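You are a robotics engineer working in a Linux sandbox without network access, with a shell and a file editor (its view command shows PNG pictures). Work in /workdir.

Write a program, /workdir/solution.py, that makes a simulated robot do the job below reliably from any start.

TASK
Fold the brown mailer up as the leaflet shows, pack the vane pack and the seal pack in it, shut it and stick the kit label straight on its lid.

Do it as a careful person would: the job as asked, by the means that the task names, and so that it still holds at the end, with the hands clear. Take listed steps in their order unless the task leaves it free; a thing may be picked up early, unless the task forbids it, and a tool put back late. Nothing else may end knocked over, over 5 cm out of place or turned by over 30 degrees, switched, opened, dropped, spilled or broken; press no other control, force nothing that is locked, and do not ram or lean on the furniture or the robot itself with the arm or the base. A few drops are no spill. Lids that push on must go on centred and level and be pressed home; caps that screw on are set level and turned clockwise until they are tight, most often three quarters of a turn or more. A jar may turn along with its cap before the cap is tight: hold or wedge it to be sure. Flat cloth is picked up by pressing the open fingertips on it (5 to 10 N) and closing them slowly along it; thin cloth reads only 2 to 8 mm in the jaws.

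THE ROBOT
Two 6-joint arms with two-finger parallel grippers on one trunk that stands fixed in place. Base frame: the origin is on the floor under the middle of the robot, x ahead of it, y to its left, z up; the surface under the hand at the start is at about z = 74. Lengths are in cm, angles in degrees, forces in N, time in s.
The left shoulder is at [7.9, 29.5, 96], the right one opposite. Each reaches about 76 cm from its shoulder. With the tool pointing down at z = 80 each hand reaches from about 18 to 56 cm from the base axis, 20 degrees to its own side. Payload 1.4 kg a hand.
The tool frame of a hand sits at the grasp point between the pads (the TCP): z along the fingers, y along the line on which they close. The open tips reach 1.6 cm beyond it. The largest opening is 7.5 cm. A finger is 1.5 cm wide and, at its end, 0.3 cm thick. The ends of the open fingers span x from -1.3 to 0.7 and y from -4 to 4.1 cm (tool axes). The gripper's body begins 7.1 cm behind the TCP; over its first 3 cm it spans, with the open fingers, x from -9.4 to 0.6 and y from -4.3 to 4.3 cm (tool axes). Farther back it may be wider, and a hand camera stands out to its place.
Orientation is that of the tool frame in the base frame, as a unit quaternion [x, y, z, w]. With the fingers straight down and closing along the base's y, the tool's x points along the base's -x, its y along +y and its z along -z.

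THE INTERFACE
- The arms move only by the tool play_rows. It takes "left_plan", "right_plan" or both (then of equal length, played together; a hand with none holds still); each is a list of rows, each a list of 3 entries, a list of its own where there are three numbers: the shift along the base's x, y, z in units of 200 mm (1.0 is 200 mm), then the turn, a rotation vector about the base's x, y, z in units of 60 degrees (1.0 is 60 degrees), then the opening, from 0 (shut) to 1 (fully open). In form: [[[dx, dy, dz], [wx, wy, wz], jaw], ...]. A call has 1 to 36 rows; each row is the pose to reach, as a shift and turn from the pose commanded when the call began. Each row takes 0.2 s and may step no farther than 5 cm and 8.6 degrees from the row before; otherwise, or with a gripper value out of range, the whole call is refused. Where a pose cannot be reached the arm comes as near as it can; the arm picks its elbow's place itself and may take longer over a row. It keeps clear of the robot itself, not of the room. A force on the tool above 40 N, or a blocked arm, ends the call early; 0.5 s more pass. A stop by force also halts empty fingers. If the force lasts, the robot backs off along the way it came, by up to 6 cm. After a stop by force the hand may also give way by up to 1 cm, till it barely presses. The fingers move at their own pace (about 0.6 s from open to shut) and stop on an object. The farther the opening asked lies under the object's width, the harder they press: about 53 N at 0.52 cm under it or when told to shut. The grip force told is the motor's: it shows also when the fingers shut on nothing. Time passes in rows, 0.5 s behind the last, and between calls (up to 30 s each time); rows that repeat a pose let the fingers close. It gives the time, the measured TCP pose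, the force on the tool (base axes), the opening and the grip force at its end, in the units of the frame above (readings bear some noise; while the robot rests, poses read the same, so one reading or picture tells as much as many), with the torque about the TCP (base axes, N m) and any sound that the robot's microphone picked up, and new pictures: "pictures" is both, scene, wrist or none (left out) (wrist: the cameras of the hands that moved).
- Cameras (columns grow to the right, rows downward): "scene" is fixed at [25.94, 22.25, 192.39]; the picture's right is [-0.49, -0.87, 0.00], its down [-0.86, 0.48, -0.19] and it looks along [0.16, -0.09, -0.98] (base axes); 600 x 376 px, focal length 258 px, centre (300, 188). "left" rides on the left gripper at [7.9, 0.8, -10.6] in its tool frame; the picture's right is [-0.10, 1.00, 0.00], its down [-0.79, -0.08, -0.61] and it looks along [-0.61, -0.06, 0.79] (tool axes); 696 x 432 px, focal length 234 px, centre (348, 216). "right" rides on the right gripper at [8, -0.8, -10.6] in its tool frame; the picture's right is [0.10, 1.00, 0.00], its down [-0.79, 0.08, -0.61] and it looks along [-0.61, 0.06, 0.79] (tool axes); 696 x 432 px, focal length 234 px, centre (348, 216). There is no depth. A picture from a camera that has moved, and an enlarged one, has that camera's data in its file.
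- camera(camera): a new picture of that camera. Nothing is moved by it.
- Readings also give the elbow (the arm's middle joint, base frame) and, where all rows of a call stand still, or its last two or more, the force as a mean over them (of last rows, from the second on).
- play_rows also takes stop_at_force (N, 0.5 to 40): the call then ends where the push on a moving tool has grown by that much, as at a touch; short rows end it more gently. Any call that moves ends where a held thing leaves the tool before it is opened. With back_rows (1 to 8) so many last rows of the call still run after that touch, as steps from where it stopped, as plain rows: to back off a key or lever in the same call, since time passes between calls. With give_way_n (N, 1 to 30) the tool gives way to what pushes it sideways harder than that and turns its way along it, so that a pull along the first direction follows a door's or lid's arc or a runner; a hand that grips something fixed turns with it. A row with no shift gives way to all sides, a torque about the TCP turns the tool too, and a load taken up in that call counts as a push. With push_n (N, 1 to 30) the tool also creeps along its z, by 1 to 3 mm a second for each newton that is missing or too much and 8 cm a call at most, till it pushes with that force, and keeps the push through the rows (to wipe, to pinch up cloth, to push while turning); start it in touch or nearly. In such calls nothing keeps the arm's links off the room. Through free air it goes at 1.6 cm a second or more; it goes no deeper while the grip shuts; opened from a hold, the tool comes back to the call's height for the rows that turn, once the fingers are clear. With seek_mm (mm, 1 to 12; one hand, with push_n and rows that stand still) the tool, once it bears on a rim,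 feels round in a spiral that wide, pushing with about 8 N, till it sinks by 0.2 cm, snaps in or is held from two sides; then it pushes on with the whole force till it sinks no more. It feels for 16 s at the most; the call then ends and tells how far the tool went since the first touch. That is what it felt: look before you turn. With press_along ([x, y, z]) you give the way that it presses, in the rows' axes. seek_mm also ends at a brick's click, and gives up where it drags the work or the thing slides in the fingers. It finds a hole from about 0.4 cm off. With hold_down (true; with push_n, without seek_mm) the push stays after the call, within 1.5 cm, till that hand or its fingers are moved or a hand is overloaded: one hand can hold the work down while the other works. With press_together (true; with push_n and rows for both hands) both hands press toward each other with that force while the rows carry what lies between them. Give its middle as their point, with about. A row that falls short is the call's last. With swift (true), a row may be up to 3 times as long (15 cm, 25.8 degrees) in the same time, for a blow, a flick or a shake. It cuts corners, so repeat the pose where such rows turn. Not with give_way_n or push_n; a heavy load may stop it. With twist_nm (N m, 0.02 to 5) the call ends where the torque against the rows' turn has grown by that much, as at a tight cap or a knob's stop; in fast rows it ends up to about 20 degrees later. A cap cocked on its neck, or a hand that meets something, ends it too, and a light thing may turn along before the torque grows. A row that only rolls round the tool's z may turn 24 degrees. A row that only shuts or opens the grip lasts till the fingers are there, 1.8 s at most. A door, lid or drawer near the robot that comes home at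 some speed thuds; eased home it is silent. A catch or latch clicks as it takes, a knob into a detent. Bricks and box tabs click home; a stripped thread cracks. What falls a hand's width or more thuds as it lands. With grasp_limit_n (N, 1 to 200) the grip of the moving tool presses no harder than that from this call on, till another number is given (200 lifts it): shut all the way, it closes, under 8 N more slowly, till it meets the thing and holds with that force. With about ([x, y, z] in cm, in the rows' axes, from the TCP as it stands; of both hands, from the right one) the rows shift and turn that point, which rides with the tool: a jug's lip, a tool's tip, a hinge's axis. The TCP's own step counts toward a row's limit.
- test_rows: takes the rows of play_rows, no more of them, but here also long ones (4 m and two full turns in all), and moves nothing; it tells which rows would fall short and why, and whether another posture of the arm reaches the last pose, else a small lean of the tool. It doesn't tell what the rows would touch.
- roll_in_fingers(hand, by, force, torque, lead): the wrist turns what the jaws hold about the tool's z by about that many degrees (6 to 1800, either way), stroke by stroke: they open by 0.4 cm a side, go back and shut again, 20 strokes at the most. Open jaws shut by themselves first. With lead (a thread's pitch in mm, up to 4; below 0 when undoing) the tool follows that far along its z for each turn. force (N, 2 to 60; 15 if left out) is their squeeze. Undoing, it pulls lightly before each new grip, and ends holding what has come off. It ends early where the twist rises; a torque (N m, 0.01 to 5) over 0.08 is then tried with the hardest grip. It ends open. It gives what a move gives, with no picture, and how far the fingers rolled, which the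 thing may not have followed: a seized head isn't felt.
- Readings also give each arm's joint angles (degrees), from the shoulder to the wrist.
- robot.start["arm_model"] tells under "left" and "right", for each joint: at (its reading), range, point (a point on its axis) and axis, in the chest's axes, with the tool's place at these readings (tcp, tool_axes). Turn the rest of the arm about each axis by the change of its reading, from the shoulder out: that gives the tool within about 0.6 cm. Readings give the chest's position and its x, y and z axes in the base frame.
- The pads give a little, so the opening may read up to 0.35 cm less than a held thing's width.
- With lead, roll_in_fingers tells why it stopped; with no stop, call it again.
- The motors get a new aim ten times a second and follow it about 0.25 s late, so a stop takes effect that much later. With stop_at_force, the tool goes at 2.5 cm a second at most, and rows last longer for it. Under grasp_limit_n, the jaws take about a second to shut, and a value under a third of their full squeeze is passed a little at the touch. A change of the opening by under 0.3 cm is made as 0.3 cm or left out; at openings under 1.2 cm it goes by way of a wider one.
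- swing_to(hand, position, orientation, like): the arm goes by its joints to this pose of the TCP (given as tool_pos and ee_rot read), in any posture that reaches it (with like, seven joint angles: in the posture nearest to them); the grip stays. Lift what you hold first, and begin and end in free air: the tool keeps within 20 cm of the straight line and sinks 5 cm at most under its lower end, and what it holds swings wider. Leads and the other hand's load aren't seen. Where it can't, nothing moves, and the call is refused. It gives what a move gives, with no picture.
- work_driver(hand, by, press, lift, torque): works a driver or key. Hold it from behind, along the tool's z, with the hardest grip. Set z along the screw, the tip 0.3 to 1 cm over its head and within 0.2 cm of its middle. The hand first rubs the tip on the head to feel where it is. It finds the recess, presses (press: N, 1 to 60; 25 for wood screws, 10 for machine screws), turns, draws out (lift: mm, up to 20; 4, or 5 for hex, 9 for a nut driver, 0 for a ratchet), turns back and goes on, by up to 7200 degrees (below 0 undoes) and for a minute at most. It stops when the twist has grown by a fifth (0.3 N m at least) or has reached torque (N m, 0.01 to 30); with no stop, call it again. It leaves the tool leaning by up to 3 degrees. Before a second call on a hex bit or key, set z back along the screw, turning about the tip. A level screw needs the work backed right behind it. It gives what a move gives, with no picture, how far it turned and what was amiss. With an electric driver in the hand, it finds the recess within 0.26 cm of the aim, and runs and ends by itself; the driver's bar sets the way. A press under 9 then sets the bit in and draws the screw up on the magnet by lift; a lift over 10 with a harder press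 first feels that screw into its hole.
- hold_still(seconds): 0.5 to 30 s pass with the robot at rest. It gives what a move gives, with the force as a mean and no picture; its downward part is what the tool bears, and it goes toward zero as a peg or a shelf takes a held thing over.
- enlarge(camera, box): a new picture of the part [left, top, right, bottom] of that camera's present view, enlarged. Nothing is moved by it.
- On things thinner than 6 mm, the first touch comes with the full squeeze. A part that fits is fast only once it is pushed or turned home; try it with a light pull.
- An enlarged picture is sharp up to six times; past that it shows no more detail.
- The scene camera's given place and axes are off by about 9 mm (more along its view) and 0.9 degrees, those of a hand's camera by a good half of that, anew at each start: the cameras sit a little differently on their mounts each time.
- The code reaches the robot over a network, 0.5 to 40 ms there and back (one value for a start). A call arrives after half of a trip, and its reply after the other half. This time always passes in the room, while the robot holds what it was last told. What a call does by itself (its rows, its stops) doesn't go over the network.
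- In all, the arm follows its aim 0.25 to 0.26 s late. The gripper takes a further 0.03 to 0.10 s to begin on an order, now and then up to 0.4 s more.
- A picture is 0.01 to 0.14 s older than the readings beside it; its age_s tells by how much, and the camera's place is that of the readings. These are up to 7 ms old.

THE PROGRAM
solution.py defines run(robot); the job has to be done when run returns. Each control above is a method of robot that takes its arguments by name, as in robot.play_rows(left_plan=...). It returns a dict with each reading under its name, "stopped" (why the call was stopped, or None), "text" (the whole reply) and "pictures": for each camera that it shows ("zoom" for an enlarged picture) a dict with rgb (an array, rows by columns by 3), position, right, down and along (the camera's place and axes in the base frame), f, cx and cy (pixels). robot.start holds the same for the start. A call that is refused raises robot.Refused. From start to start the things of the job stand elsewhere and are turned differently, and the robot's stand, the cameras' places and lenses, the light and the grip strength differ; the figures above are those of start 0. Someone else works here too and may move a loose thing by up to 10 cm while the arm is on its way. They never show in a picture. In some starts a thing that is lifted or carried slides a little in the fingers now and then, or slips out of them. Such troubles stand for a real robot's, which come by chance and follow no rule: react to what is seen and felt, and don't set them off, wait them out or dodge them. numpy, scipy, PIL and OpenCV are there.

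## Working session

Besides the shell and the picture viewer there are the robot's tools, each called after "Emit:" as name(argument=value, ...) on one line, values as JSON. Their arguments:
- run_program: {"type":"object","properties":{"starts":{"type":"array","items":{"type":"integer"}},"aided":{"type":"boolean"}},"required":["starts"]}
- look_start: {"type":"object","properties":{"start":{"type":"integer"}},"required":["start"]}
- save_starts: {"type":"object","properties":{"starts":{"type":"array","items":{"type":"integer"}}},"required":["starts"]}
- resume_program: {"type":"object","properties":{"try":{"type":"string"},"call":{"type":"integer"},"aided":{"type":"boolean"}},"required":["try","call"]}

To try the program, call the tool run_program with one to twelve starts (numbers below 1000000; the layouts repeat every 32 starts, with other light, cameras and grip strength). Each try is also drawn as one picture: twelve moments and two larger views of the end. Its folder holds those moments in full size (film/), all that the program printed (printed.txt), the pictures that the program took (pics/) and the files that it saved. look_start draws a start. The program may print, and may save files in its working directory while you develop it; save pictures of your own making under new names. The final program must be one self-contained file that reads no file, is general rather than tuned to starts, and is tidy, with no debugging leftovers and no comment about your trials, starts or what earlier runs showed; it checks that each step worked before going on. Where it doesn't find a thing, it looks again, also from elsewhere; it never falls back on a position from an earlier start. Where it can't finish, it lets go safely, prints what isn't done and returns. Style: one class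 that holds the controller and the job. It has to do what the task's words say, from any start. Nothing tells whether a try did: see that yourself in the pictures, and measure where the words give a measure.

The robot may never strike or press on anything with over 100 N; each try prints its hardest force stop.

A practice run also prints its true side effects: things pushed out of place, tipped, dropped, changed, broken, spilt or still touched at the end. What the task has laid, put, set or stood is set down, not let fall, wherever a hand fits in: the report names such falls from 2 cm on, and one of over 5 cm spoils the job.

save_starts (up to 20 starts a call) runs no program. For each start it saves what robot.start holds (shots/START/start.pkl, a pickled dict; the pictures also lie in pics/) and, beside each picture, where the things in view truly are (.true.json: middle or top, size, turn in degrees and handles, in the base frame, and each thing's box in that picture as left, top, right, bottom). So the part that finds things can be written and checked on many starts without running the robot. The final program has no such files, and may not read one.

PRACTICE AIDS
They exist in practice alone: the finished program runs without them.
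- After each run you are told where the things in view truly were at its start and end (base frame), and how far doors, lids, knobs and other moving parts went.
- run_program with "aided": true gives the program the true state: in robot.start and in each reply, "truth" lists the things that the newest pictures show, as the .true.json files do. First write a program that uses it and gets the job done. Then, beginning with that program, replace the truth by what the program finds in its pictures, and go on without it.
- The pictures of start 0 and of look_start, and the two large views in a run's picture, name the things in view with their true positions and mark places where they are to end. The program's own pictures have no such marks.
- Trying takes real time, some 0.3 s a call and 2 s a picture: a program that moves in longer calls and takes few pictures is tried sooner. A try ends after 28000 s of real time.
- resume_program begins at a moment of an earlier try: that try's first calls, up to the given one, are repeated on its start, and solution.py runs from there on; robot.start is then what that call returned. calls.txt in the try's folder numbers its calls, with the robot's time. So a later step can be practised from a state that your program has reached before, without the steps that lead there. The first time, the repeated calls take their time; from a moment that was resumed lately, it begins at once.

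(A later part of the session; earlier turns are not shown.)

Emit:
run_program(starts=[0,2,3,4], aided=true)

```text
start 0: the program ran to its end; ended at 2951 s after 2050 calls; force stops 0; side effects: none; picture: runs/098_start0/film.png
truly, at the start (base frame, cm): brown mailer middle [45.8, -3.8, 74.1], turned 41.0 degrees; vane pack middle [27.2, 42.1, 74.9], turned -76.0 degrees; brown mailer inside top [45.5, -3.5, 74.3], turned 41.0 degrees; seal pack middle [54.6, 35.7, 74.8], turned -16.0 degrees; kit label middle [48.2, -28.5, 81.5], turned -121.0 degrees; brown mailer tuck flap middle [27.7, 17.0, 74.1], turned to -0.0 degrees (shut 90.0, open 0.0); brown mailer right lid wing middle [41.9, 17.6, 74.1], turned to 0.0 degrees (shut 90.0, open 0.0); brown mailer lid middle [33.5, 10.3, 74.1], turned to -0.0 degrees (shut 90.0, open 0.0); brown mailer right back ear middle [48.9, 11.2, 74.1], turned to 0.0 degrees (shut 90.0, open 0.0); brown mailer left lid wing middle [25.1, 3.0, 74.1], turned to 0.0 degrees (shut 90.0, open 0.0); brown mailer back wall middle [39.6, 3.3, 74.1], turned to -0.0 degrees (shut 90.0, open 0.0); label feeder middle [51.0, -30.2, 77.7], turned -121.0 degrees; brown mailer left back ear middle [30.4, -4.8, 74.1], turned to 0.0 degrees (shut 90.0, open 0.0); brown mailer left inner wall middle [30.5, -17.1, 74.1], turned to 0.0 degrees (shut 90.0, open 0.0); brown mailer right outer wall middle [55.6, 4.8, 74.1], turned to 0.0 degrees (shut 90.0, open 0.0); brown mailer right wall top middle [58.3, 7.2, 74.1], turned to 0.0 degrees (shut 90.0, open 0.0)
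truly, at the end (base frame, cm): brown mailer middle [43.6, 9.9, 74.1], turned -15.0 degrees; kit label middle [45.7, 9.2, 80.6], turned -15.0 degrees; label feeder middle [51.0, -30.2, 77.7], turned -121.0 degrees; brown mailer left wall top middle [34.4, 12.3, 80.7], turned to 89.7 degrees (shut 90.0, open 0.0); brown mailer left outer wall middle [34.1, 12.4, 77.4], turned to 89.6 degrees (shut 90.0, open 0.0); brown mailer left lid wing middle [35.5, 12.1, 78.0], turned to 98.5 degrees (shut 90.0, open 0.0); brown mailer back wall middle [45.2, 15.8, 77.4], turned to 91.2 degrees (shut 90.0, open 0.0); brown mailer lid middle [43.6, 9.9, 80.4], turned to 91.1 degrees (shut 90.0, open 0.0)
truly, parts that move: brown mailer tuck flap turns from 90 (shut) to 0 (open) degrees: -0 at the start, -0 to 115.2 on the way, 88.6 at the end; brown mailer right lid wing turns from 90 (shut) to 0 (open) degrees: 0 at the start, -2.3 to 172 on the way, 99 at the end; brown mailer lid turns from 90 (shut) to 0 (open) degrees: -0 at the start, -43.2 to 91.5 on the way, 91.1 at the end; brown mailer right back ear turns from 90 (shut) to 0 (open) degrees: 0 at the start, -38.4 to 155.1 on the way, 89.5 at the end; brown mailer left lid wing turns from 90 (shut) to 0 (open) degrees: 0 at the start, 0 to 172 on the way, 98.5 at the end; brown mailer back wall turns from 90 (shut) to 0 (open) degrees: -0 at the start, -0.1 to 149.4 on the way, 91.2 at the end; brown mailer left back ear turns from 90 (shut) to 0 (open) degrees: 0 at the start, -38.4 to 151.5 on the way, 89.5 at the end; brown mailer left inner wall turns from 90 (shut) to 0 (open) degrees: 0 at the start, -0.7 to 109.3 on the way, 89.2 at the end

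start 2: the program ran to its end; ended at 1621 s after 1081 calls; force stops 0; side effects: none; picture: runs/098_start2/film.png
truly, at the start (base frame, cm): brown mailer middle [34.1, 1.3, 74.1], turned -71.0 degrees; vane pack middle [30.5, 42.8, 74.9], turned -9.0 degrees; brown mailer inside top [34.4, 1.4, 74.3], turned -71.0 degrees; seal pack middle [33.1, 32.8, 74.8], turned 112.0 degrees; kit label middle [36.0, -33.1, 81.5], turned -69.0 degrees; brown mailer front wall middle [25.2, -1.8, 74.1], turned to 0.0 degrees (shut 90.0, open 0.0); brown mailer right front ear middle [29.3, -13.3, 74.1], turned to -0.0 degrees (shut 90.0, open 0.0); brown mailer left inner wall middle [27.4, 20.4, 74.1], turned to 0.0 degrees (shut 90.0, open 0.0); brown mailer left wall top middle [28.6, 17.1, 74.1], turned to 0.0 degrees (shut 90.0, open 0.0); brown mailer left front ear middle [21.3, 9.8, 74.1], turned to -0.0 degrees (shut 90.0, open 0.0); brown mailer right outer wall middle [38.4, -11.1, 74.1], turned to 0.0 degrees (shut 90.0, open 0.0); brown mailer left outer wall middle [29.7, 13.7, 74.1], turned to 0.0 degrees (shut 90.0, open 0.0); brown mailer left back ear middle [38.8, 15.9, 74.1], turned to 0.0 degrees (shut 90.0, open 0.0); brown mailer back wall middle [43.0, 4.4, 74.1], turned to -0.0 degrees (shut 90.0, open 0.0); brown mailer right wall top middle [39.5, -14.5, 74.1], turned to 0.0 degrees (shut 90.0, open 0.0); brown mailer right back ear middle [46.8, -7.2, 74.1], turned to 0.0 degrees (shut 90.0, open 0.0)
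truly, at the end (base frame, cm): kit label middle [29.8, -34.4, 74.1], turned 24.0 degrees; label feeder middle [38.6, -32.1, 77.7], turned -65.0 degrees; brown mailer left wall top middle [38.4, 17.6, 80.6], turned to 90.5 degrees (shut 90.0, open 0.0); brown mailer left outer wall middle [38.3, 17.9, 77.4], turned to 89.6 degrees (shut 90.0, open 0.0); brown mailer left inner wall middle [38.6, 17.3, 77.4], turned to 88.8 degrees (shut 90.0, open 0.0); brown mailer left lid wing middle [39.0, 16.6, 78.0], turned to 98.8 degrees (shut 90.0, open 0.0); brown mailer lid middle [42.8, 9.1, 80.4], turned to 91.3 degrees (shut 90.0, open 0.0); brown mailer back wall middle [48.2, 11.8, 77.4], turned to 90.9 degrees (shut 90.0, open 0.0); brown mailer tuck flap middle [37.5, 6.4, 77.3], turned to 88.3 degrees (shut 90.0, open 0.0); brown mailer front wall middle [37.2, 6.3, 77.4], turned to 89.3 degrees (shut 90.0, open 0.0)
truly, parts that move: brown mailer front wall turns from 90 (shut) to 0 (open) degrees: 0 at the start, -0.1 to 158.2 on the way, 89.3 at the end; brown mailer right front ear turns from 90 (shut) to 0 (open) degrees: -0 at the start, -67.9 to 172 on the way, 89.6 at the end; brown mailer left inner wall turns from 90 (shut) to 0 (open) degrees: 0 at the start, -0.7 to 109 on the way, 88.8 at the end; brown mailer left wall top turns from 90 (shut) to 0 (open) degrees: 0 at the start, 0 to 92.7 on the way, 90.5 at the end; brown mailer left front ear turns from 90 (shut) to 0 (open) degrees: -0 at the start, -69.2 to 172 on the way, 89.5 at the end; brown mailer right outer wall turns from 90 (shut) to 0 (open) degrees: 0 at the start, 0 to 90.4 on the way, 89.6 at the end; brown mailer left outer wall turns from 90 (shut) to 0 (open) degrees: 0 at the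 start, 0 to 90.4 on the way, 89.6 at the end; brown mailer left back ear turns from 90 (shut) to 0 (open) degrees: 0 at the start, -41.1 to 159.3 on the way, 89.5 at the end

start 3: the program ran to its end; ended at 708 s after 405 calls; force stops 0; side effects: none; picture: runs/098_start3/film.png
truly, at the start (base frame, cm): brown mailer middle [41.6, 1.1, 74.1], turned -24.0 degrees; vane pack middle [36.5, 34.0, 74.9], turned -152.0 degrees; brown mailer inside top [41.8, 1.5, 74.3], turned -24.0 degrees; seal pack middle [53.9, 39.1, 74.8], turned -122.0 degrees; kit label middle [29.6, -37.2, 81.5], turned -76.0 degrees; label feeder middle [32.8, -36.4, 77.7], turned -76.0 degrees; brown mailer left back ear middle [34.2, 14.6, 74.1], turned to 0.0 degrees (shut 90.0, open 0.0); brown mailer left inner wall middle [23.2, 9.3, 74.1], turned to 0.0 degrees (shut 90.0, open 0.0); brown mailer left wall top middle [26.4, 7.9, 74.1], turned to 0.0 degrees (shut 90.0, open 0.0); brown mailer left lid wing middle [39.0, 22.8, 74.1], turned to 0.0 degrees (shut 90.0, open 0.0); brown mailer left outer wall middle [29.7, 6.4, 74.1], turned to 0.0 degrees (shut 90.0, open 0.0); brown mailer back wall middle [45.4, 9.7, 74.1], turned to -0.0 degrees (shut 90.0, open 0.0); brown mailer left front ear middle [26.7, -2.4, 74.1], turned to -0.0 degrees (shut 90.0, open 0.0); brown mailer lid middle [49.2, 18.2, 74.1], turned to -0.0 degrees (shut 90.0, open 0.0); brown mailer tuck flap middle [52.8, 26.3, 74.1], turned to -0.0 degrees (shut 90.0, open 0.0); brown mailer front wall middle [37.8, -7.4, 74.1], turned to 0.0 degrees (shut 90.0, open 0.0)
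truly, at the end (base frame, cm): brown mailer middle [44.2, -0.7, 74.1], turned -99.0 degrees; vane pack middle [40.0, 54.3, 74.9], turned -180.0 degrees; brown mailer inside top [44.6, -0.7, 74.3], turned -99.0 degrees; seal pack middle [28.2, 54.5, 74.8], turned 180.0 degrees; kit label middle [29.6, -37.2, 81.5], turned -76.0 degrees; label feeder middle [32.8, -36.4, 77.7], turned -76.0 degrees; brown mailer right inner wall middle [40.9, -20.6, 74.2], turned to -0.0 degrees (shut 90.0, open 0.0); brown mailer right wall top middle [41.4, -17.1, 74.2], turned to 0.1 degrees (shut 90.0, open 0.0); brown mailer left front ear middle [38.1, 12.8, 76.6], turned to 0.0 degrees (shut 90.0, open 0.0); brown mailer right front ear middle [34.1, -11.4, 76.6], turned to 0.0 degrees (shut 90.0, open 0.0); brown mailer left inner wall middle [47.5, 19.3, 74.2], turned to -0.0 degrees (shut 90.0, open 0.0); brown mailer right lid wing middle [50.4, -13.0, 86.6], turned to 0.1 degrees (shut 90.0, open 0.0); brown mailer right outer wall middle [42.0, -13.6, 74.2], turned to 0.0 degrees (shut 90.0, open 0.0); brown mailer left wall top middle [46.9, 15.8, 74.2], turned to -0.0 degrees (shut 90.0, open 0.0); brown mailer right back ear middle [49.4, -13.9, 77.1], turned to -14.4 degrees (shut 90.0, open 0.0); brown mailer left outer wall middle [46.3, 12.3, 74.2], turned to 0.1 degrees (shut 90.0, open 0.0)
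truly, parts that move: brown mailer left back ear turns from 90 (shut) to 0 (open) degrees: 0 at the start, -30 to 0.3 on the way, -14.4 at the end; brown mailer left inner wall turns from 90 (shut) to 0 (open) degrees: 0 at the start, 0 to 0 on the way, -0 at the end; brown mailer left wall top turns from 90 (shut) to 0 (open) degrees: 0 at the start, 0 to 0 on the way, -0 at the end; brown mailer left lid wing turns from 90 (shut) to 0 (open) degrees: 0 at the start, 0 to 0.2 on the way, 0.2 at the end; brown mailer left outer wall turns from 90 (shut) to 0 (open) degrees: 0 at the start, 0 to 0.2 on the way, 0.1 at the end; brown mailer back wall turns from 90 (shut) to 0 (open) degrees: -0 at the start, -0.1 to 147.5 on the way, 80.7 at the end; brown mailer left front ear turns from 90 (shut) to 0 (open) degrees: -0 at the start, -0 to 0.1 on the way, 0 at the end; brown mailer lid turns from 90 (shut) to 0 (open) degrees: -0 at the start, -5.8 to 7 on the way, 0 at the end

start 4: the program ran to its end; ended at 1539 s after 1027 calls; force stops 1, the hardest at 40 N; side effects: none; picture: runs/098_start4/film.png
truly, at the start (base frame, cm): brown mailer middle [45.4, -2.4, 74.1], turned -125.0 degrees; vane pack middle [37.0, 27.0, 74.9], turned -117.0 degrees; brown mailer inside top [45.8, -2.6, 74.3], turned -125.0 degrees; seal pack middle [53.0, 33.7, 74.8], turned 84.0 degrees; kit label middle [58.9, -37.8, 81.5], turned -95.0 degrees; brown mailer left front ear middle [44.8, 13.0, 74.1], turned to -0.0 degrees (shut 90.0, open 0.0); brown mailer right front ear middle [30.8, -7.2, 74.1], turned to -0.0 degrees (shut 90.0, open 0.0); brown mailer front wall middle [37.7, 2.9, 74.1], turned to 0.0 degrees (shut 90.0, open 0.0);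 brown mailer right wall top middle [36.0, -16.1, 74.1], turned to 0.0 degrees (shut 90.0, open 0.0); brown mailer right outer wall middle [38.0, -13.2, 74.1], turned to 0.0 degrees (shut 90.0, open 0.0); brown mailer right inner wall middle [33.9, -19.0, 74.1], turned to 0.0 degrees (shut 90.0, open 0.0); brown mailer left outer wall middle [52.9, 8.4, 74.1], turned to 0.0 degrees (shut 90.0, open 0.0); brown mailer left wall top middle [54.9, 11.3, 74.1], turned to 0.0 degrees (shut 90.0, open 0.0); brown mailer left inner wall middle [56.9, 14.2, 74.1], turned to 0.0 degrees (shut 90.0, open 0.0); brown mailer right back ear middle [46.1, -17.7, 74.1], turned to 0.0 degrees (shut 90.0, open 0.0); brown mailer back wall middle [53.2, -7.7, 74.1], turned to -0.0 degrees (shut 90.0, open 0.0)
truly, at the end (base frame, cm): brown mailer middle [43.2, 9.2, 74.1], turned -37.0 degrees; kit label middle [44.7, 8.4, 80.6], turned -37.0 degrees; brown mailer left wall top middle [35.6, 15.0, 80.7], turned to 83.8 degrees (shut 90.0, open 0.0); brown mailer left outer wall middle [35.4, 15.2, 77.4], turned to 89.6 degrees (shut 90.0, open 0.0); brown mailer left inner wall middle [35.9, 14.8, 77.5], turned to 95.6 degrees (shut 90.0, open 0.0); brown mailer left lid wing middle [36.5, 14.4, 78.0], turned to 95.9 degrees (shut 90.0, open 0.0); label feeder middle [62.2, -38.1, 77.7], turned -95.0 degrees; brown mailer back wall middle [46.9, 14.1, 77.4], turned to 91.2 degrees (shut 90.0, open 0.0); brown mailer lid middle [43.2, 9.2, 80.4], turned to 91.0 degrees (shut 90.0, open 0.0); brown mailer tuck flap middle [39.6, 4.5, 77.3], turned to 88.6 degrees (shut 90.0, open 0.0); brown mailer front wall middle [39.4, 4.3, 77.4], turned to 89.2 degrees (shut 90.0, open 0.0)
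truly, parts that move: brown mailer left front ear turns from 90 (shut) to 0 (open) degrees: -0 at the start, -55.1 to 172 on the way, 89.5 at the end; brown mailer right front ear turns from 90 (shut) to 0 (open) degrees: -0 at the start, -55.1 to 172 on the way, 89.5 at the end; brown mailer front wall turns from 90 (shut) to 0 (open) degrees: 0 at the start, -0.5 to 153.9 on the way, 89.2 at the end; brown mailer right wall top turns from 90 (shut) to 0 (open) degrees: 0 at the start, -0.2 to 97.9 on the way, 86.6 at the end; brown mailer right outer wall turns from 90 (shut) to 0 (open) degrees: 0 at the start, -0.1 to 90.4 on the way, 89.6 at the end; brown mailer right inner wall turns from 90 (shut) to 0 (open) degrees: 0 at the start, -0.1 to 109.3 on the way, 92.8 at the end; brown mailer left outer wall turns from 90 (shut) to 0 (open) degrees: 0 at the start, 0 to 90.4 on the way, 89.6 at the end; brown mailer left wall top turns from 90 (shut) to 0 (open) degrees: 0 at the start, 0 to 97.2 on the way, 83.8 at the end
```

```bash
cd /workdir; cat > s.sh <<'EOF'
#!/bin/bash
# summary of a run folder: steps, troubles
for d in runs/$1*/; do echo "$d $(tail -1 $d/out.txt)"; grep -E "^=====|^Trouble|^Not done|^EXC|^LOOK" $d/out.txt | sed -E 's/^===== (putting|raising|turning in|locking|packing|creasing|shutting|sticking) the /\n/; s/ clock / @/; s/^LOOK ([0-9]+).*/L\1/; s/^Trouble with [^:]*: /!/' | tr '\n' ' ' | sed -E 's/  +/ | /g' | cut -c1-${2:-1500}; echo; done
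EOF
chmod +x s.sh; ./s.sh 098 2200
```

```text
runs/098_start0/ real 4148 cpu 433
 vane pack aside @47 L1 | seal pack aside @78 L2 | back wall @106 L3 L4 L5 L6 L7 L8 L9 L10 L11 L12 !the mailer does not follow the fingers. L13 L14 L15 L16 L17 L18 L19 L20 L21 L22 L23 !the mailer does not follow the fingers. L24 L25 L26 L27 L28 L29 L30 L31 L32 L33 L34 !the mailer does not follow the fingers. L35 L36 L37 L38 L39 L40 L41 L42 L43 L44 L45 !the mailer does not follow the fingers. L46 L47 L48 L49 L50 L51 L52 L53 L54 L55 L56 !the mailer does not follow the fingers. L57 L58 L59 L60 L61 L62 L63 L64 L65 L66 L67 !the mailer does not follow the fingers. L68 L69 L70 L71 L72 L73 L74 L75 L76 L77 L78 !the mailer does not follow the fingers. L79 L80 L81 L82 !the fingertip has slipped off the front. L83 L84 !the fingertip has slipped off the flap. L85 L86 | front wall @1684 L87 L88 | left ears @1776 L89 L90 | left side @1882 L91 | right ears @1962 L92 L93 L94 L95 L96 L97 L98 L99 L100 L101 !the mailer does not follow the fingers. L102 L103 | right side @2361 L104 L105 | vane pack @2462 L106 | seal pack @2496 L107 | flap @2528 L108 | left wing @2571 L109 | right wing @2610 L110 L111 | lid @2679 L112 L113 | label on @2777 L114 L115 L116 

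runs/098_start2/ real 2660 cpu 166
 vane pack aside @46 L1 | seal pack aside @71 L2 | back wall @103 L3 L4 L5 L6 L7 L8 !the fingertip has slipped off the front. L9 L10 L11 L12 | front wall @412 L13 L14 L15 | left ears @536 L16 L17 L18 | left side @714 L19 | right ears @781 L20 L21 L22 | right side @958 L23 L24 | vane pack @1052 L25 | seal pack @1081 L26 | flap @1108 !the mailer has been moved. L27 L28 | left wing @1174 L29 | right wing @1212 L30 L31 | lid @1278 L32 L33 | label on @1366 L34 L35 !the label is not in the jaws. L36 !a pose is out of reach. L37 !the label is not in the jaws. L38 !the label is not to be seen. L39 Not done: sticking the label on, and all after it (it has not worked in several tries). 

runs/098_start3/ real 841 cpu 77
 seal pack aside @47 L1 | vane pack aside @76 L2 | back wall @103 L3 L4 L5 L6 !the fingertip has slipped off the front. L7 L8 L9 !the fingertip has slipped off the flap. L10 L11 | front wall @413 L12 L13 L14 L15 L16 Not done: raising the front wall, and all after it (it has not worked in several tries). 

runs/098_start4/ real 2406 cpu 143
 seal pack aside @47 L1 | vane pack aside @79 L2 | back wall @109 !a move was cut short (out of reach). L3 L4 !a move was cut short (out of reach). L5 !a move was cut short (out of reach). L6 !a move was cut short (out of reach). L7 !a move was cut short (stopped in row 13 (right hand): the force on the tool passed its limit at 40 N (the readings are from after the stop); the commanded pose is now the measured one). L8 !the fingertip has slipped off the front. L9 L10 L11 | front wall @405 L12 L13 | left ears @499 L14 L15 | left side @603 L16 | right ears @671 L17 L18 | right side @770 L19 | vane pack @836 L20 | seal pack @869 L21 | flap @898 L22 | left wing @941 L23 L24 | right wing @1004 L25 L26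 L27 L28 | lid @1129 L29 L30 | label on @1212 L31 L32 L33 L34 L35 L36 L37 L38 L39 L40 !the mailer does not follow the fingers. L41 L42 
```

```bash
cd /workdir && grep -E "^LOOK|^place|^stray [1-9]|Trouble" runs/098_start0/out.txt | sed -n '3,16p;84,103p' | cut -c1-130; echo; grep -E "^LOOK|^place|^stray [1-9]|Trouble" runs/098_start0/out.txt | sed -n '108,128p' | cut -c1-150; echo;  grep -E "^LOOK|^place|^stray [1-9]|Trouble|plan" runs/098_start4/out.txt | tail -16 | cut -c1-130
```

```text
place [37.  0.  0.] 2.2617696800109384
LOOK 3 #107 box [38.  -0.8 12. ] err [-0.2  0.  -1. ]
LOOK 4 #121 box [35.7  1.1  5.6] err [-0.1  0.  -0.4]
LOOK 5 #135 box [35.6  1.2  5.9] err [-0.1  0.1 -1.1]
LOOK 6 #149 box [35.5  1.2  6.2] err [-0.2  0.1 -0.8]
LOOK 7 #163 box [35.5  1.2  6.4] err [-0.2  0.  -0.6]
LOOK 8 #177 box [35.4  1.2  6.5] err [-0.2  0.  -0.5]
LOOK 9 #191 box [35.4  1.2  6.8] err [-0.2  0.  -0.2]
LOOK 10 #205 box [35.3  1.3  7.4] err [-0.2  0.1 -0.6]
LOOK 11 #219 box [35.2  1.3  8. ] err [-0.1  0.  -1. ]
LOOK 12 #233 box [35.1  1.3  8.6] err [-0.2  0.  -0.4]
Trouble with raising the back wall: the mailer does not follow the fingers.
LOOK 13 #245 box [35.1  1.3  8.6] err [-0.2 -0.  -0.4]
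place [37.  0.  0.] 2.2617696800109384
LOOK 71 #1047 box [33.6  2.2 17.4] err [-0.1  0.1 -0.6] lw=30/0
LOOK 72 #1061 box [33.5  2.1 17.3] err [-0.2  0.  -0.7] lw=30/0
LOOK 73 #1075 box [33.6  2.3 18.2] err [-0.1  0.1 -0.8] lw=30/0
LOOK 74 #1089 box [33.4  2.1 17.9] err [-0.1  0.1 -1.1] lw=30/0
LOOK 75 #1103 box [33.6  2.5 19.4] err [-0.1  0.1 -0.6] lw=29/0
LOOK 76 #1117 box [32.3  2.3 21.5] err [-0.2  0.  -0.5] lw=29/0
LOOK 77 #1131 box [33.6  3.1 26.3] err [-0.2  0.1 -0.7] lw=29/0
LOOK 78 #1145 box [31.8  2.6 22.5] err [-0.2  0.1 -0.5] lw=29/0
Trouble with raising the back wall: the mailer does not follow the fingers.
LOOK 79 #1157 box [31.8  2.6 22.5] err [-0.2  0.1 -0.5] lw=81/0
place [37.  0.  0.] 2.2617696800109384
LOOK 80 #1171 box [30.5 -1.9 19.8] err [-0.2  0.1 -0.2] lw=84/0
LOOK 81 #1185 box [34.5 -3.9 22.9] err [-0.2  0.1 -1.1] lw=40/0
LOOK 82 #1199 box [37.1  0.   1.6] err [-0.1  0.  -0.4]
Trouble with raising the back wall: the fingertip has slipped off the front.
LOOK 83 #1223 box [37.1 -0.   1.7] err [-0.1  0.1 -0.3] front=5/5
place None 2.585539352645247
LOOK 84 #1243 box [37.1 -0.1  1.7] err [-0.1  0.1 -0.3] front=24/25
Trouble with raising the back wall: the fingertip has slipped off the flap.
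LOOK 85 #1267 box [37.1 -0.1  1.7] err [-0.1 -0.  -0.3] front=25/25 flap=5/5

LOOK 88 #1359 box [ 42.7   3.9 -98.8] err [-0.1 -0.1 -0.8] front=85/86 back=86/85 flap=15/13 lfe=-12/-13 lbe=-21/-20 rfe=-12/-13 rbe=-21/-20
place [ 39.   0. -96.] 2.2778637027443467
LOOK 89 #1376 box [ 39.    0.3 -95.4] err [-0.1 -0.  -0.4] front=84/85 back=87/84 flap=16/13 lfe=-11/-13 lbe=-22/-20 rfe=-12/-13 rbe=-21/-20
LOOK 90 #1418 box [ 39.2   0.3 -95.4] err [-0.1 -0.  -0.4] front=86/87 back=88/89 flap=13/13 lfe=90/94 lbe=90/83 rfe=-11/-13 rbe=-20/-19
place None 2.352333403969247
LOOK 91 #1468 box [ 39.8   0.  -96.9] err [-0.   0.  -0.9] front=87/90 back=88/88 flap=15/13 lfe=87/90 lbe=86/90 lo=90/90 lt=89/93 li=90/87 rfe=-11/-1
place [ 41.  24. -90.] 2.8372887931452673
LOOK 92 #1485 box [ 40.5  16.2 -89.5] err [ 0.  -0.  -0.5] flap=14/13 rfe=-11/-13 rbe=-21/-19
LOOK 93 #1501 box [ 41.5  18.  -91.1] err [ 0.1 -0.1 -1.1] flap=13/13 rfe=-11/-12 rbe=-15/-19
LOOK 94 #1517 box [ 40.8  18.1 -89.5] err [ 0.1 -0.1 -0.5] flap=13/13 rfe=-11/-12 rbe=-21/-19
LOOK 95 #1533 box [ 40.9  20.1 -89.6] err [ 0.1 -0.  -0.6] flap=13/13 rfe=-11/-12 rbe=-15/-19
LOOK 96 #1549 box [ 40.9  20.  -89.8] err [ 0.1 -0.1 -0.8] flap=13/13 rfe=-12/-12 rbe=-20/-19
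LOOK 97 #1565 box [ 40.9  20.  -90.5] err [ 0.1 -0.1 -0.5] flap=13/13 rfe=-11/-12 rbe=-14/-19
LOOK 98 #1581 box [ 40.9  20.1 -89. ] err [ 0.1 -0.  -1. ] flap=13/13 rfe=-11/-12 rbe=-18/-19
LOOK 99 #1597 box [ 40.9  20.  -89.7] err [ 0.2 -0.1 -0.7] flap=12/13 rfe=-11/-12 rbe=-15/-19
LOOK 100 #1613 box [ 40.8  20.1 -89.6] err [ 0.1 -0.1 -0.6] flap=12/13 rfe=-11/-12 rbe=-17/-19
LOOK 101 #1629 box [ 40.8  22.1 -90.3] err [ 0.1 -0.  -0.3] flap=12/13 rfe=-11/-12 rbe=-15/-19
Trouble with turning in the right ears: the mailer does not follow the fingers.
LOOK 102 #1641 box [ 40.8  22.1 -90.3] err [ 0.1 -0.  -0.3] flap=12/13 rfe=-11/-12 rbe=-18/-19
place None 2.2283297020397264
LOOK 103 #1683 box [ 40.8  22.  -90. ] err [ 0.1 -0.1 -1. ] back=89/89 flap=12/13 rfe=90/83 rbe=90/88

place [ 43.   9. -33.] 9.211759392461751
LOOK 31 #821 box [ 43.6   9.4 -48.7] err [ 3.4  9.1 41.3] lid=89/91 lw=100/96 lt=90/84 li=90/96 rw=99/98
LOOK 32 #835 box [ 43.3   9.1 -37.7] err [-0.  -0.2  0.3] lid=90/91 lw=100/96 lt=90/84 li=90/96 rw=99/98
LOOK 33 #849 box [ 43.2   9.1 -37.3] err [-0.1 -0.2 -0.3] lid=90/91 lw=100/96 lt=90/84 li=90/96 rw=99/98
LOOK 34 #863 box [ 43.2   9.1 -37.3] err [-0.1 -0.2 -0.3] lid=91/91 lw=100/96 lt=90/84 li=90/96 rw=99/98
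LOOK 35 #877 box [ 43.2   9.1 -37.3] err [-0.1 -0.2 -0.3] lid=92/91 lw=100/96 lt=90/84 li=90/96 rw=99/98
LOOK 36 #891 box [ 43.2   9.1 -37.3] err [-0.1 -0.2 -0.3] lid=93/91 lw=100/96 lt=90/84 li=90/96 rw=99/98
LOOK 37 #905 box [ 43.2   9.1 -37.2] err [-0.1 -0.2 -0.2] lid=94/91 lw=100/96 lt=90/84 li=90/96 rw=99/98
LOOK 38 #919 box [ 43.2   9.1 -37.2] err [-0.1 -0.2 -0.2] lid=93/91 lw=100/96 lt=90/84 li=90/96 rw=99/98
LOOK 39 #933 box [ 43.2   9.1 -37.2] err [-0.1 -0.2 -0.2] lid=93/91 lw=100/96 lt=90/84 li=90/96 rw=99/98
LOOK 40 #947 box [ 43.2   9.1 -37.2] err [-0.1 -0.2 -0.2] lid=93/91 lw=100/96 lt=90/84 li=90/96 rw=99/98
Trouble with sticking the label on: the mailer does not follow the fingers.
LOOK 41 #959 box [ 43.2   9.1 -37.2] err [-0.1 -0.2 -0.2] lid=93/91 lw=100/96 lt=90/84 li=90/96 rw=99/98
plan ((15, 90), 15, np.int64(90))
place None 9.091940283322792
LOOK 42 #1005 box [ 43.2   9.  -37.2] err [-0.  -0.2 -0.2] lid=96/91 lw=100/96 lt=90/84 li=90/96 rw=99/98
```

```bash
cd /workdir && for s in 0 2 3 4; do echo "-- $s"; grep -E " (caught|pried) " runs/098_start$s/out.txt | awk '/caught/{c=$0; next} {print c; print $0}' | sed -E 's/ box \[[^]]*\] [-0-9.]+ tilt 0//; s/  +/ /g; s/\[ /[/g; s/ w [0-9.]+//' | cut -c1-150; done
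```

```text
-- 0
1484 #1207 caught r [-2.93 -12.39 0.09] want [-2.6 -12.95 0.23] F [1.66 -8.35 1.6 ]
1489 #1210 pried front=5 r [-1.47 -7.02 4.47] want [-2.6 -11.04 4.86] F [-0.62 -0.68 0. ]
1519 #1231 caught front=6 r [-2.47 -12.5 0.15] want [-2.6 -12.95 0.23] F [-0.33 -11.3 -0.7 ]
1524 #1234 pried front=51 r [-2.49 -10.37 4.63] want [-2.6 -11.04 4.86] F [-1.13 -7.97 2.1 ]
1550 #1251 caught front=25? l [-0.19 30.36 -0.07] want [0. 30.7 0.23] F [-0.29 10.41 0.3 ]
1555 #1254 pried front=25? flap=5 l [0.4 25.52 3.78] want [0. 28.99 4.36] F [0.52 0.69 -2.1 ]
1588 #1275 caught front=25? flap=5 l [-0.3 30.51 -0.14] want [0. 30.7 0.23] F [-0.6 10.12 0.7 ]
1593 #1278 pried front=25? flap=52 l [-0.28 28.47 3.96] want [0. 28.99 4.36] F [-0.59 7.12 0.3 ]
-- 2
229 #185 caught r [-2.5 -12.52 0.12] want [-2.6 -12.95 0.23] F [-3.86 -10.89 1.5 ]
234 #188 pried front=7 r [-1.21 -6.78 4.71] want [-2.6 -11.04 4.86] F [-0.08 -0.9 0. ]
284 #223 caught front=7 r [-2.88 -12.52 0.16] want [-2.6 -12.95 0.23] F [-0.48 -11.91 1.2 ]
290 #226 pried front=52 r [-2.79 -10.38 4.48] want [-2.6 -11.04 4.86] F [-0.82 -7.51 2.8 ]
315 #243 caught front=26? l [-0.21 30.28 0.02] want [0. 30.7 0.23] F [-0.5 9.6 3.4]
320 #246 pried front=26? flap=40 l [-0.13 29.03 3.83] want [-0. 28.99 4.36] F [-1.06 5.89 -0.5 ]
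-- 3
192 #157 caught r [-2.73 -12.41 0.23] want [-2.6 -12.95 0.23] F [3.6 -7.36 -0.7 ]
197 #160 pried front=8 r [-1.4 -7. 4.73] want [-2.6 -11.04 4.86] F [0.04 -1.1 0.2 ]
248 #195 caught front=8 r [-2.87 -12.51 0.18] want [-2.6 -12.95 0.23] F [1.49 -10.29 0.5 ]
253 #198 pried front=54 r [-2.74 -10.25 4.56] want [-2.6 -11.04 4.86] F [-2.33 -8.02 1.5 ]
278 #215 caught front=27? l [-0.55 30.22 -0.07] want [0. 30.7 0.23] F [4.8 10.25 0.1 ]
283 #218 pried front=27? flap=10 l [-0.03 25.77 3.58] want [0. 28.99 4.36] F [-0.6 0.09 -0.8 ]
316 #239 caught front=27? flap=10 l [-0.35 30.39 -0.11] want [-0. 30.7 0.23] F [-1.7 10.89 3.3 ]
322 #242 pried front=27? flap=57 l [-0.24 28.1 3.93] want [0. 28.99 4.36] F [-0.35 5.8 0.7 ]
-- 4
244 #196 caught r [-2.43 -12.66 0.35] want [-2.6 -12.95 0.23] F [-1.86 -11.01 2.5 ]
250 #199 pried front=8 r [-1.21 -6.42 4.71] want [-2.6 -11.04 4.86] F [-0.8 -1.77 0.4 ]
279 #220 caught front=8 r [-2.63 -12.81 0.31] want [-2.6 -12.95 0.23] F [-1.77 -12.72 1.8 ]
284 #223 pried front=51 r [-2.64 -10.68 4.59] want [-2.6 -11.04 4.86] F [-0.27 -8.08 2.9 ]
309 #240 caught front=26? l [-0.29 30.27 -0.05] want [0. 30.7 0.23] F [0.8 10.2 2. ]
314 #243 pried front=26? flap=40 l [-0.12 29.06 3.81] want [0. 28.99 4.36] F [0.66 8.15 -0.1 ]
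```

```bash
cd /workdir && cat > v.sh <<'EOF'
#!/bin/bash
# v.sh run_start from_pattern nlines [width]
grep -v "^CHECKPOINT\|^stray 0" runs/$1/out.txt | grep -A${3:-20} -m1 -- "$2" | sed -E "s/ tilt 0//; s/  +/ /g; s/\[ /[/g; s/ \]/]/g; s/; the commanded pose is now the measured one//; s/ (${5:-zzz})=[-0-9?\/]+//g" | cut -c1-${4:-200}
EOF
chmod +x v.sh; ./v.sh 098_start3 "===== raising the front" 12 230; ./v.sh 098_start2 "===== raising the front" 22 230;  ./v.sh 098_start4 "===== raising the front" 5 230; ./v.sh 098_start0 "===== raising the front" 5 230
```

```text
===== raising the front wall clock 413
place [43. 0. -90.] 3.637815334685806
422 #288 pinch flap front=26 back=86 flap=14 lbe=-15 rbe=-15 box [39.0, 0.1] -1.0 l [-0.08 6.92 20.98] want [-0. 6.8 21.13] F [0.81 -1.39 1.] w 0.2
scan left top 13.0 -20 97.3
scan front 26.0 20 12.1
LOOK 12 #298 box [42.1 -0.5 -90.2] err [0.1 -0.2 -0.2] front=26/26 back=84/84 flap=15/14 lbe=-16/-15 lt=-20/-0 li=23/-0 rbe=-16/-15
493 #315 done front=51 back=81 flap=14? lbe=-15? rbe=-14 box [44.1, -0.8] -99.0 l [-2.68 -9.29 10.] want [-2.6 -9.3 9.95] F [-2.19 -2.01 -1.] w 0.0 r [3.95 0.92 0.48] want [4.5 1.7 0.6] F [-0.2 -0.3 15.5] w 0.0
scan front 87.0 50 101.6
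scan flap 15.0 0 10.5
scan right front ear -14.0 0 1.3
scan left front ear -14.0 0 0.5
LOOK 13 #323 box [44.1 -0.9 -98.9] err [0. -0.1 0.1] front=51/51 back=81/81 flap=13/14 lbe=-16/-15 lt=-20/-0 li=22/-0 rbe=-16/-14
place None 4.042146455718976
===== raising the front wall clock 412
place [43. 2. -84.] 2.464388508552066
423 #292 pinch flap front=26 back=90 flap=10 lbe=-21 rbe=-21 box [41.1, 0.0] 0.0 l [0.04 5.76 21.14] want [-0. 5.72 21.16] F [-1.1 0.8 0.1] w 0.22
scan front 27.0 20 19.4
scan lid 1.0 0 0.1
scan front 20.0 10 2.8
LOOK 13 #302 box [41.9 1.3 -83.8] err [0.2 -0.1 -0.8] front=26/25 back=88/87 flap=11/11 lbe=-22/-21 rbe=-23/-21
453 #308 pinch flap front=25 back=88 flap=9 lbe=-21 rbe=-21 box [41.6, 1.3] -83.0 l [0.12 6.72 21.08] want [0. 6.69 21.15] F [-1.15 -2.29 0.5] w 0.22
scan front 26.0 20 18.3
scan front 20.0 10 3.2
scan right back ear -23.0 -10 0.2
LOOK 14 #318 box [42. 1.8 -84.1] err [0.2 -0.1 -0.1] front=26/25 back=86/85 flap=11/11 lbe=-22/-21 rbe=-23/-21
520 #335 done front=92 back=85 flap=11? lfe=-37 lbe=-21? rfe=-36 rbe=-21 box [41.9, 2.0] -84.0 l [-2.64 -9.17 10.05] want [-2.6 -9.3 9.95] F [1.64 1.24 -2.] w 0.0 r [4.59 1.25 0.39] want [4.5 1.7 0.6] F [-0.01 -2.01 16.1] w 0.0
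scan left front ear -14.0 -40 10.8
scan right front ear -14.0 -30 7.4
LOOK 15 #343 box [42.2 1.9 -84.8] err [0.2 -0.1 -0.8] front=91/92 back=86/85 flap=11/11 lfe=-36/-37 lbe=-21/-21 rfe=-34/-36 rbe=-24/-21
===== turning in the left ears clock 536
place [35. 0. -102.] 2.63947378595625
548 #350 pinch front front=90 back=85 flap=11? lfe=-37 lbe=-21 rfe=-36 rbe=-21? box [41.8, 2.0] -84.0 l [-3.05 -6.18 3.64] want [-3. -6.12 3.8] F [0.14 0.39 0.8] w 0.22
LOOK 16 #360 box [34.9 0.1 -101.7] err [0.2 -0. -0.7] front=90/90 back=85/85 flap=11/11 lfe=-36/-37 lbe=-22/-21 rfe=-36/-36 rbe=-22/-21
573 #366 pinch front front=90 back=84 flap=11? lfe=-37 lbe=-21? rfe=-36 rbe=-21 box [34.8, 0.1] -101.0 r [5.89 -6.13 4.27] want [6. -6.15 4.3] F [1.36 -0.64 0.3] w 0.26
593 #377 ear front=89 back=84 flap=11? lfe=-37 lbe=-21 rfe=-36 rbe=-21? box [34.9, 0.0] -101.0 l [-12.34 -2.68 1.52] want [-12.31 -2.81 1.4] F [-0.16 0.27 -0.5] w 0.0
616 #388 ear front=89 back=76 flap=11? lfe=-29 lbe=88 rfe=-36 rbe=-21? box [34.9, 0.0] -101.0 l [-12.32 2.91 1.35] want [-12.31 2.81 1.4] F [2.52 -4.79 4.5] w 0.0
===== raising the front wall clock 405
place [43. 0. -90.] 3.637815334685806
414 #289 pinch flap front=25 back=88 flap=11 lbe=-17 rbe=-17 box [38.3, 1.0] -11.0 l [0.15 6.44 21.22] want [0. 6.34 21.16] F [1.18 -0.9 2.4] w 0.2
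scan front 27.0 20 26.8
scan flap 10.0 20 1.2
scan front 20.0 10 0.5
===== raising the front wall clock 1684
place [43. 4. -96.] 2.7997710984175797
1693 #1324 pinch flap front=25 back=88 flap=12 lbe=-20 rbe=-20 box [37.1, 0.3] 3.0 l [0.02 6.23 20.97] want [0. 6.22 21.14] F [0.15 -1.31 1.3] w 0.21
scan front 26.0 20 19.4
scan lid 1.0 0 0.1
scan front 20.0 10 0.1
```

```bash
cd /workdir && ./v.sh 098_start3 "LOOK 13" 14 230 | grep -v ^scan; python - <<'EOF'
import glob
print(sorted(glob.glob('/workdir/runs/098_start3/*'))[:8], len(glob.glob('/workdir/runs/098_start3/pics/*')))
EOF
grep -n "" runs/098_start3/calls.txt | sed -n 300,316p | cut -c1-150; cat mont.py
```

```text
LOOK 13 #323 box [44.1 -0.9 -98.9] err [0. -0.1 0.1] front=51/51 back=81/81 flap=13/14 lbe=-16/-15 lt=-20/-0 li=22/-0 rbe=-16/-14
place None 4.042146455718976
559 #340 done front=48 back=81 flap=14? lbe=-14? rbe=-14 box [44.1, -0.7] -99.0 l [-2.57 -9.37 9.86] want [-2.6 -9.3 9.95] F [-2.51 -4.64 -1.1] w 0.0 r [4.12 1.08 0.44] want [4.5 1.7 0.6] F [-0.01 -0.61 15.7] w 0.0
LOOK 14 #348 box [44.2 -0.9 -99.] err [0.1 -0.2 -0.] front=48/48 back=81/81 flap=14/14 lfe=-14/0 lbe=-16/-14 lt=-20/-0 li=22/-0 rbe=-16/-14
place None 4.032130752052
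624 #365 done front=50 back=81 flap=14? lbe=-14? rbe=-14 box [44.1, -0.7] -99.0 l [-2.52 -9.45 10.03] want [-2.6 -9.3 9.95] F [-1.33 -1.83 -0.1] w 0.0 r [4.07 1.07 0.47] want [4.5 1.7 0.6] F [-0.7 -1.33 15.8] w 0.0
LOOK 15 #373 box [44.2 -1. -99.1] err [0.1 -0.3 -0.1] front=50/50 back=80/81 flap=14/14 lbe=-16/-14 lt=-19/-0 li=21/-0 rbe=-16/-14
place None 4.015315915057824
688 #390 done front=51 back=81 flap=14? lbe=-14? rbe=-14 box [44.1, -0.7] -99.0 l [-2.52 -9.31 10.07] want [-2.6 -9.3 9.95] F [-1.78 -4.03 -1.6] w 0.0 r [4.84 1.3 0.43] want [4.5 1.7 0.6] F [2.35 -3.27 19.4] w 0.0
['/workdir/runs/098_start3/calls.txt', '/workdir/runs/098_start3/ck_back.pkl', '/workdir/runs/098_start3/ck_look1.pkl', '/workdir/runs/098_start3/ck_look10.pkl', '/workdir/runs/098_start3/ck_look11.pkl', '/workdir/runs/098_start3/ck_look12.pkl', '/workdir/runs/098_start3/ck_look13.pkl', '/workdir/runs/098_start3/ck_look14.pkl'] 274
300:300 447.7 s play_rows
301:301 447.7 s camera
302:302 447.7 s enlarge
303:303 449.6 s play_rows
304:304 456.1 s play_rows
305:305 457.1 s hold_still
306:306 458.9 s play_rows
307:307 461.9 s hold_still
308:308 463.0 s play_rows
309:309 468.5 s hold_still
310:310 469.8 s play_rows
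311:311 477.8 s hold_still
312:312 478.9 s play_rows
313:313 489.4 s hold_still
314:314 492.6 s play_rows
315:315 492.6 s camera
316:316 494.8 s play_rows
import sys,glob
from PIL import Image,ImageDraw
def mont(fs,cols=3,scale=1.0,out='m.png'):
    ims=[Image.open(f).convert('RGB') for f in fs]
    ims=[im.resize((int(im.width*scale),int(im.height*scale)),Image.LANCZOS) for im in ims]
    w=max(i.width for i in ims);h=max(i.height for i in ims)
    W=Image.new('RGB',(w*cols,h*((len(ims)+cols-1)//cols)))
    for i,im in enumerate(ims):
        ImageDraw.Draw(im).text((3,3),fs[i].split('/')[-1],fill=(255,0,0))
        W.paste(im,(w*(i%cols),h*(i//cols)))
    W.save(out)
if __name__=='__main__':
    mont(sys.argv[3:],int(sys.argv[1]),float(sys.argv[2]))
```

```bash
cd /workdir && ./v.sh 098_start4 "===== raising the back" 24 260 | grep -v "^scan\|^place\|^Trouble"; ./v.sh 098_start2 "===== sticking" 42 210 "back|front|flap|lid|lw|rw|lt|li" | grep -v "^scan"
```

```text
===== raising the back wall clock 109
 >> right hand out of reach, approached as far as the arm can: row 18 (row 18: the arm would meet the robot's body; short by 0.8 cm and 0.0 degrees)
 >> right hand out of reach, approached as far as the arm can: row 2 (row 2: the arm would meet the robot's body; short by 1.1 cm and 1.0 degrees)
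LOOK 3 #110 box [37.3 -1. -136.4] err [-0. -0.2 -0.4]
LOOK 4 #124 box [37.4 1.3 -93.8] err [0. -0.2 0.2]
 >> left hand out of reach, approached as far as the arm can: row 18 (row 18: the arm would meet the robot's body; short by 0.7 cm and 0.0 degrees)
LOOK 5 #141 box [34.5 3.3 -58.3] err [0. -0.1 -0.3]
 >> left hand out of reach, approached as far as the arm can: row 18 (row 18: the arm would meet the robot's body; short by 1.0 cm and 0.0 degrees)
LOOK 6 #158 box [37.2 -0.9 -21.8] err [-0. -0.2 0.2]
 >> left hand out of reach, approached as far as the arm can: row 7 (row 7: the arm would meet the robot's body; short by 0.6 cm and 0.0 degrees)
LOOK 7 #175 box [38.3 0.4 -10.3] err [0. -0.2 -0.3]
 >> stopped in row 13 (right hand): the force on the tool passed its limit at 40 N (the readings are from after the stop)
LOOK 8 #188 box [38.3 0.4 -10.3] err [0. -0.2 -0.3]
244 #196 caught box [38.3, 0.6] -10.0 r [-2.43 -12.66 0.35] want [-2.6 -12.95 0.23] F [-1.86 -11.01 2.5] w 0.0
===== sticking the label on clock 1366
label scene [-1.6 -4. -0.73] 0.19622665124593114
label left [-2.1 -0.9 -0.73] 0.16850646549038933
label right [-1.9 4. 2.27] 0.10426473397183413
plan ((45, 90), 20, np.int64(90))
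place [43. 9. -63.] 4.120795062284685
LOOK 34 #893 box [43.5 9.5 -70.] err [0.3 -0.2 -1.]
LOOK 35 #907 box [43. 9. -64.1] err [-0.2 -0.7 4.9]
label scene [0. 0. 0.] 0.9589457488767753
1417 #916 pinched box [43.2, 9.7] -69.0 r [36.85 -28.45 8.5] want [36.91 -28.59 7.6] F [2.16 -1.5 2.6] w 0.0
1427 #923 hover box [43.2, 9.7] -69.0 r [4.43 -2.2 13.19] want [4.4 -2.02 13.36] F [-0.87 1.64 -1.5] w 0.0
label scene [-0.87 0.3 8.1] 0.4437726043470782
label left [-1.57 1.9 -76.9] 0.13382079155644785
label right [-2.27 3.4 -68.4] 0.10296673272328874
Trouble with sticking the label on: the label is not in the jaws.
LOOK 36 #942 box [43. 8.9 -64.3] err [0.3 -0.2 -1.3]
label scene [0.4 -4.2 0.75] 0.16274511191652286
label left [-2. -0.4 -86.75] 0.10953304993530925
label right [-0.4 -5.2 -1.25] 0.19816285418198235
plan ((45, -90), 15, np.int64(90))
place None 4.5533154666092335
label scene [0. 0. 0.5] 0.9597568095733031
1470 #960 pinched box [42.7, 9.1] -63.0 r [37.16 -28.5 8.26] want [37.12 -28.52 7.6] F [1.33 -2.08 1.9] w 0.0
Trouble with sticking the label on: a pose is out of reach.
LOOK 37 #974 box [43. 8.9 -64.1] err [0.3 -0.2 -1.1]
label scene [-1.2 -3.7 -88.91] 0.17435455579235543
label left [-2.2 -0.4 89.59] 0.1008942931498258
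label right [-0.5 -5.2 -10.91] 0.14632795514549826
plan ((45, -90), 15, np.int64(90))
place None 4.632232258789702
label scene [0.1 -0.1 1.5] 0.9620305492514101
1517 #997 pinched box [42.7, 9.1] -63.0 r [36.69 -28.53 8.23] want [36.88 -28.48 7.6] F [1.69 -3.16 2.3] w 0.01
1536 #1006 hover box [42.7, 9.1] -63.0 r [4.38 -2.07 13.16] want [4.4 -2.02 13.36] F [-0.04 -0.76 0.] w 0.0
label scene [-0.47 0.3 9.09] 0.43738507798757087
label left [0.43 0.1 60.59] 0.15179050549124284
label right [-2.87 8.7 28.59] 0.11008514899231639
Trouble with sticking the label on: the label is not in the jaws.
LOOK 38 #1028 box [42.9 8.9 -64.2] err [0.2 -0.2 -1.2]
label scene [0.4 -4.2 0.7] 0.15964419401440383
label left [-0.4 -0.9 -1.8] 0.10887990303179285
label right [-0.4 -5.3 -0.8] 0.1904279806557448
Trouble with sticking the label on: the label is not to be seen.
LOOK 39 #1068 box [43. 8.9 -64.1] err [0.3 -0.2 -1.1]
```

```bash
cd /workdir && grep -h ">>" runs/098_start*/out.txt | sed -E 's/[0-9]+(\.[0-9]+)?/N/g' | sort | uniq -c | sort -rn | cut -c1-260; grep -rh "out of reach, app" runs/*/out.txt | sed -E 's/[0-9]+(\.[0-9]+)?/N/g' | sort | uniq -c | sort -rn | cut -c1-260 | head -5;  grep -n "" runs/098_start4/calls.txt | sed -n '96,103p;176,181p' | cut -c1-100 | paste -sd' '
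```

```text
      7    >> stopped in row N (left hand): the held thing left the tool; the commanded pose is now the measured one
      6    >> heard: click, click
      4    >> the right forearm leant on something, up to N N
      3    >> stopped in row N (right hand): the held thing left the tool; the commanded pose is now the measured one
      3    >> left hand out of reach, approached as far as the arm can: row N (row N: the arm would meet the robot's body; short by N cm and N degrees)
      2    >> right hand out of reach, approached as far as the arm can: row N (row N: the arm would meet the robot's body; short by N cm and N degrees)
      1    >> stopped in row N (right hand): the force on the tool passed its limit at N N (the readings are from after the stop); the commanded pose is now the measured one
      1    >> right hand out of reach, approached as far as the arm can: row N (row N: joint N at its end (N is at the shoulder); short by N cm and N degrees)
      5    >> right hand out of reach, approached as far as the arm can: row N (row N: the arm would meet the robot's body; short by N cm and N degrees)
      5    >> left hand out of reach, approached as far as the arm can: row N (row N: the arm would meet the robot's body; short by N cm and N degrees)
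      3    >> left hand out of reach, approached as far as the arm can: row N (row N: the arm would meet the other arm; short by N cm and N degrees)
      1    >> right hand out of reach, approached as far as the arm can: row N (row N: the arm would meet the other arm; short by N cm and N degrees)
      1    >> right hand out of reach, approached as far as the arm can: row N (row N: joint N at its end (N is at the shoulder); short by N cm and N degrees)
96:96 113.8 s camera 97:97 113.8 s enlarge 98:98 115.2 s play_rows 99:99 119.3 s play_rows 100:100 120.5 s play_rows 101:101 121.8 s play_rows 102:102 122.9 s play_rows 103:103 123.8 s play_rows 176:176 216.4 s hold_still 177:177 220.0 s play_rows 178:178 221.1 s play_rows 179:179 222.5 s play_rows 180:180 223.6 s play_rows 181:181 224.9 s play_rows
```

```bash
cd /workdir && grep -n -B2 -A1 "leant on" runs/098_start*/out.txt | grep -v CHECKP | sed -E "s/ tilt 0//; s/  +/ /g; s/\[ /[/g; s/runs.098_//; s/.out.txt//" | cut -c1-190; grep -n -B3 "joint . at its end" runs/098_start*/out.txt | cut -c1-220
```

```text
start4-65-345 #256 let go front=25 back=37 flap=12 box [38.3, 1.1] -10.0 l [-0.01 25.17 19.61] want [0. 24.98 19.56] F [-2.45 -2.17 -0.9 ] w 4.56
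start4-66-354 #261 under front=25 back=49 flap=12? box [38.3, 1.1] -10.0 l [0.02 9.56 3.51] want [0. 9.76 3.16] F [4.9 3.22 -4. ] w 0.0
start4:67: >> the right forearm leant on something, up to 5 N
start4:68: >> the right forearm leant on something, up to 4 N
start4:69: >> the right forearm leant on something, up to 4 N
start4:70: >> the right forearm leant on something, up to 6 N
start4-71-395 #274 done front=25 back=88 flap=11 lbe=-35? rbe=-17 box [38.3, 1.0] -10.0 l [0.03 18.27 11.96] want [0. 18.26 11.85] F [0.64 0.42 -2.4 ] w 0.0
runs/098_start2/out.txt-199-place [ 43.   5. -90.] 6.999016757353942
runs/098_start2/out.txt-200-stray 9.9
runs/098_start2/out.txt-201-Trouble with creasing the flap: the mailer has been moved.
runs/098_start2/out.txt:202:   >> right hand out of reach, approached as far as the arm can: row 4 (row 4: joint 4 at its end (1 is at the shoulder); short by 0.7 cm and 0.0 degrees)
```

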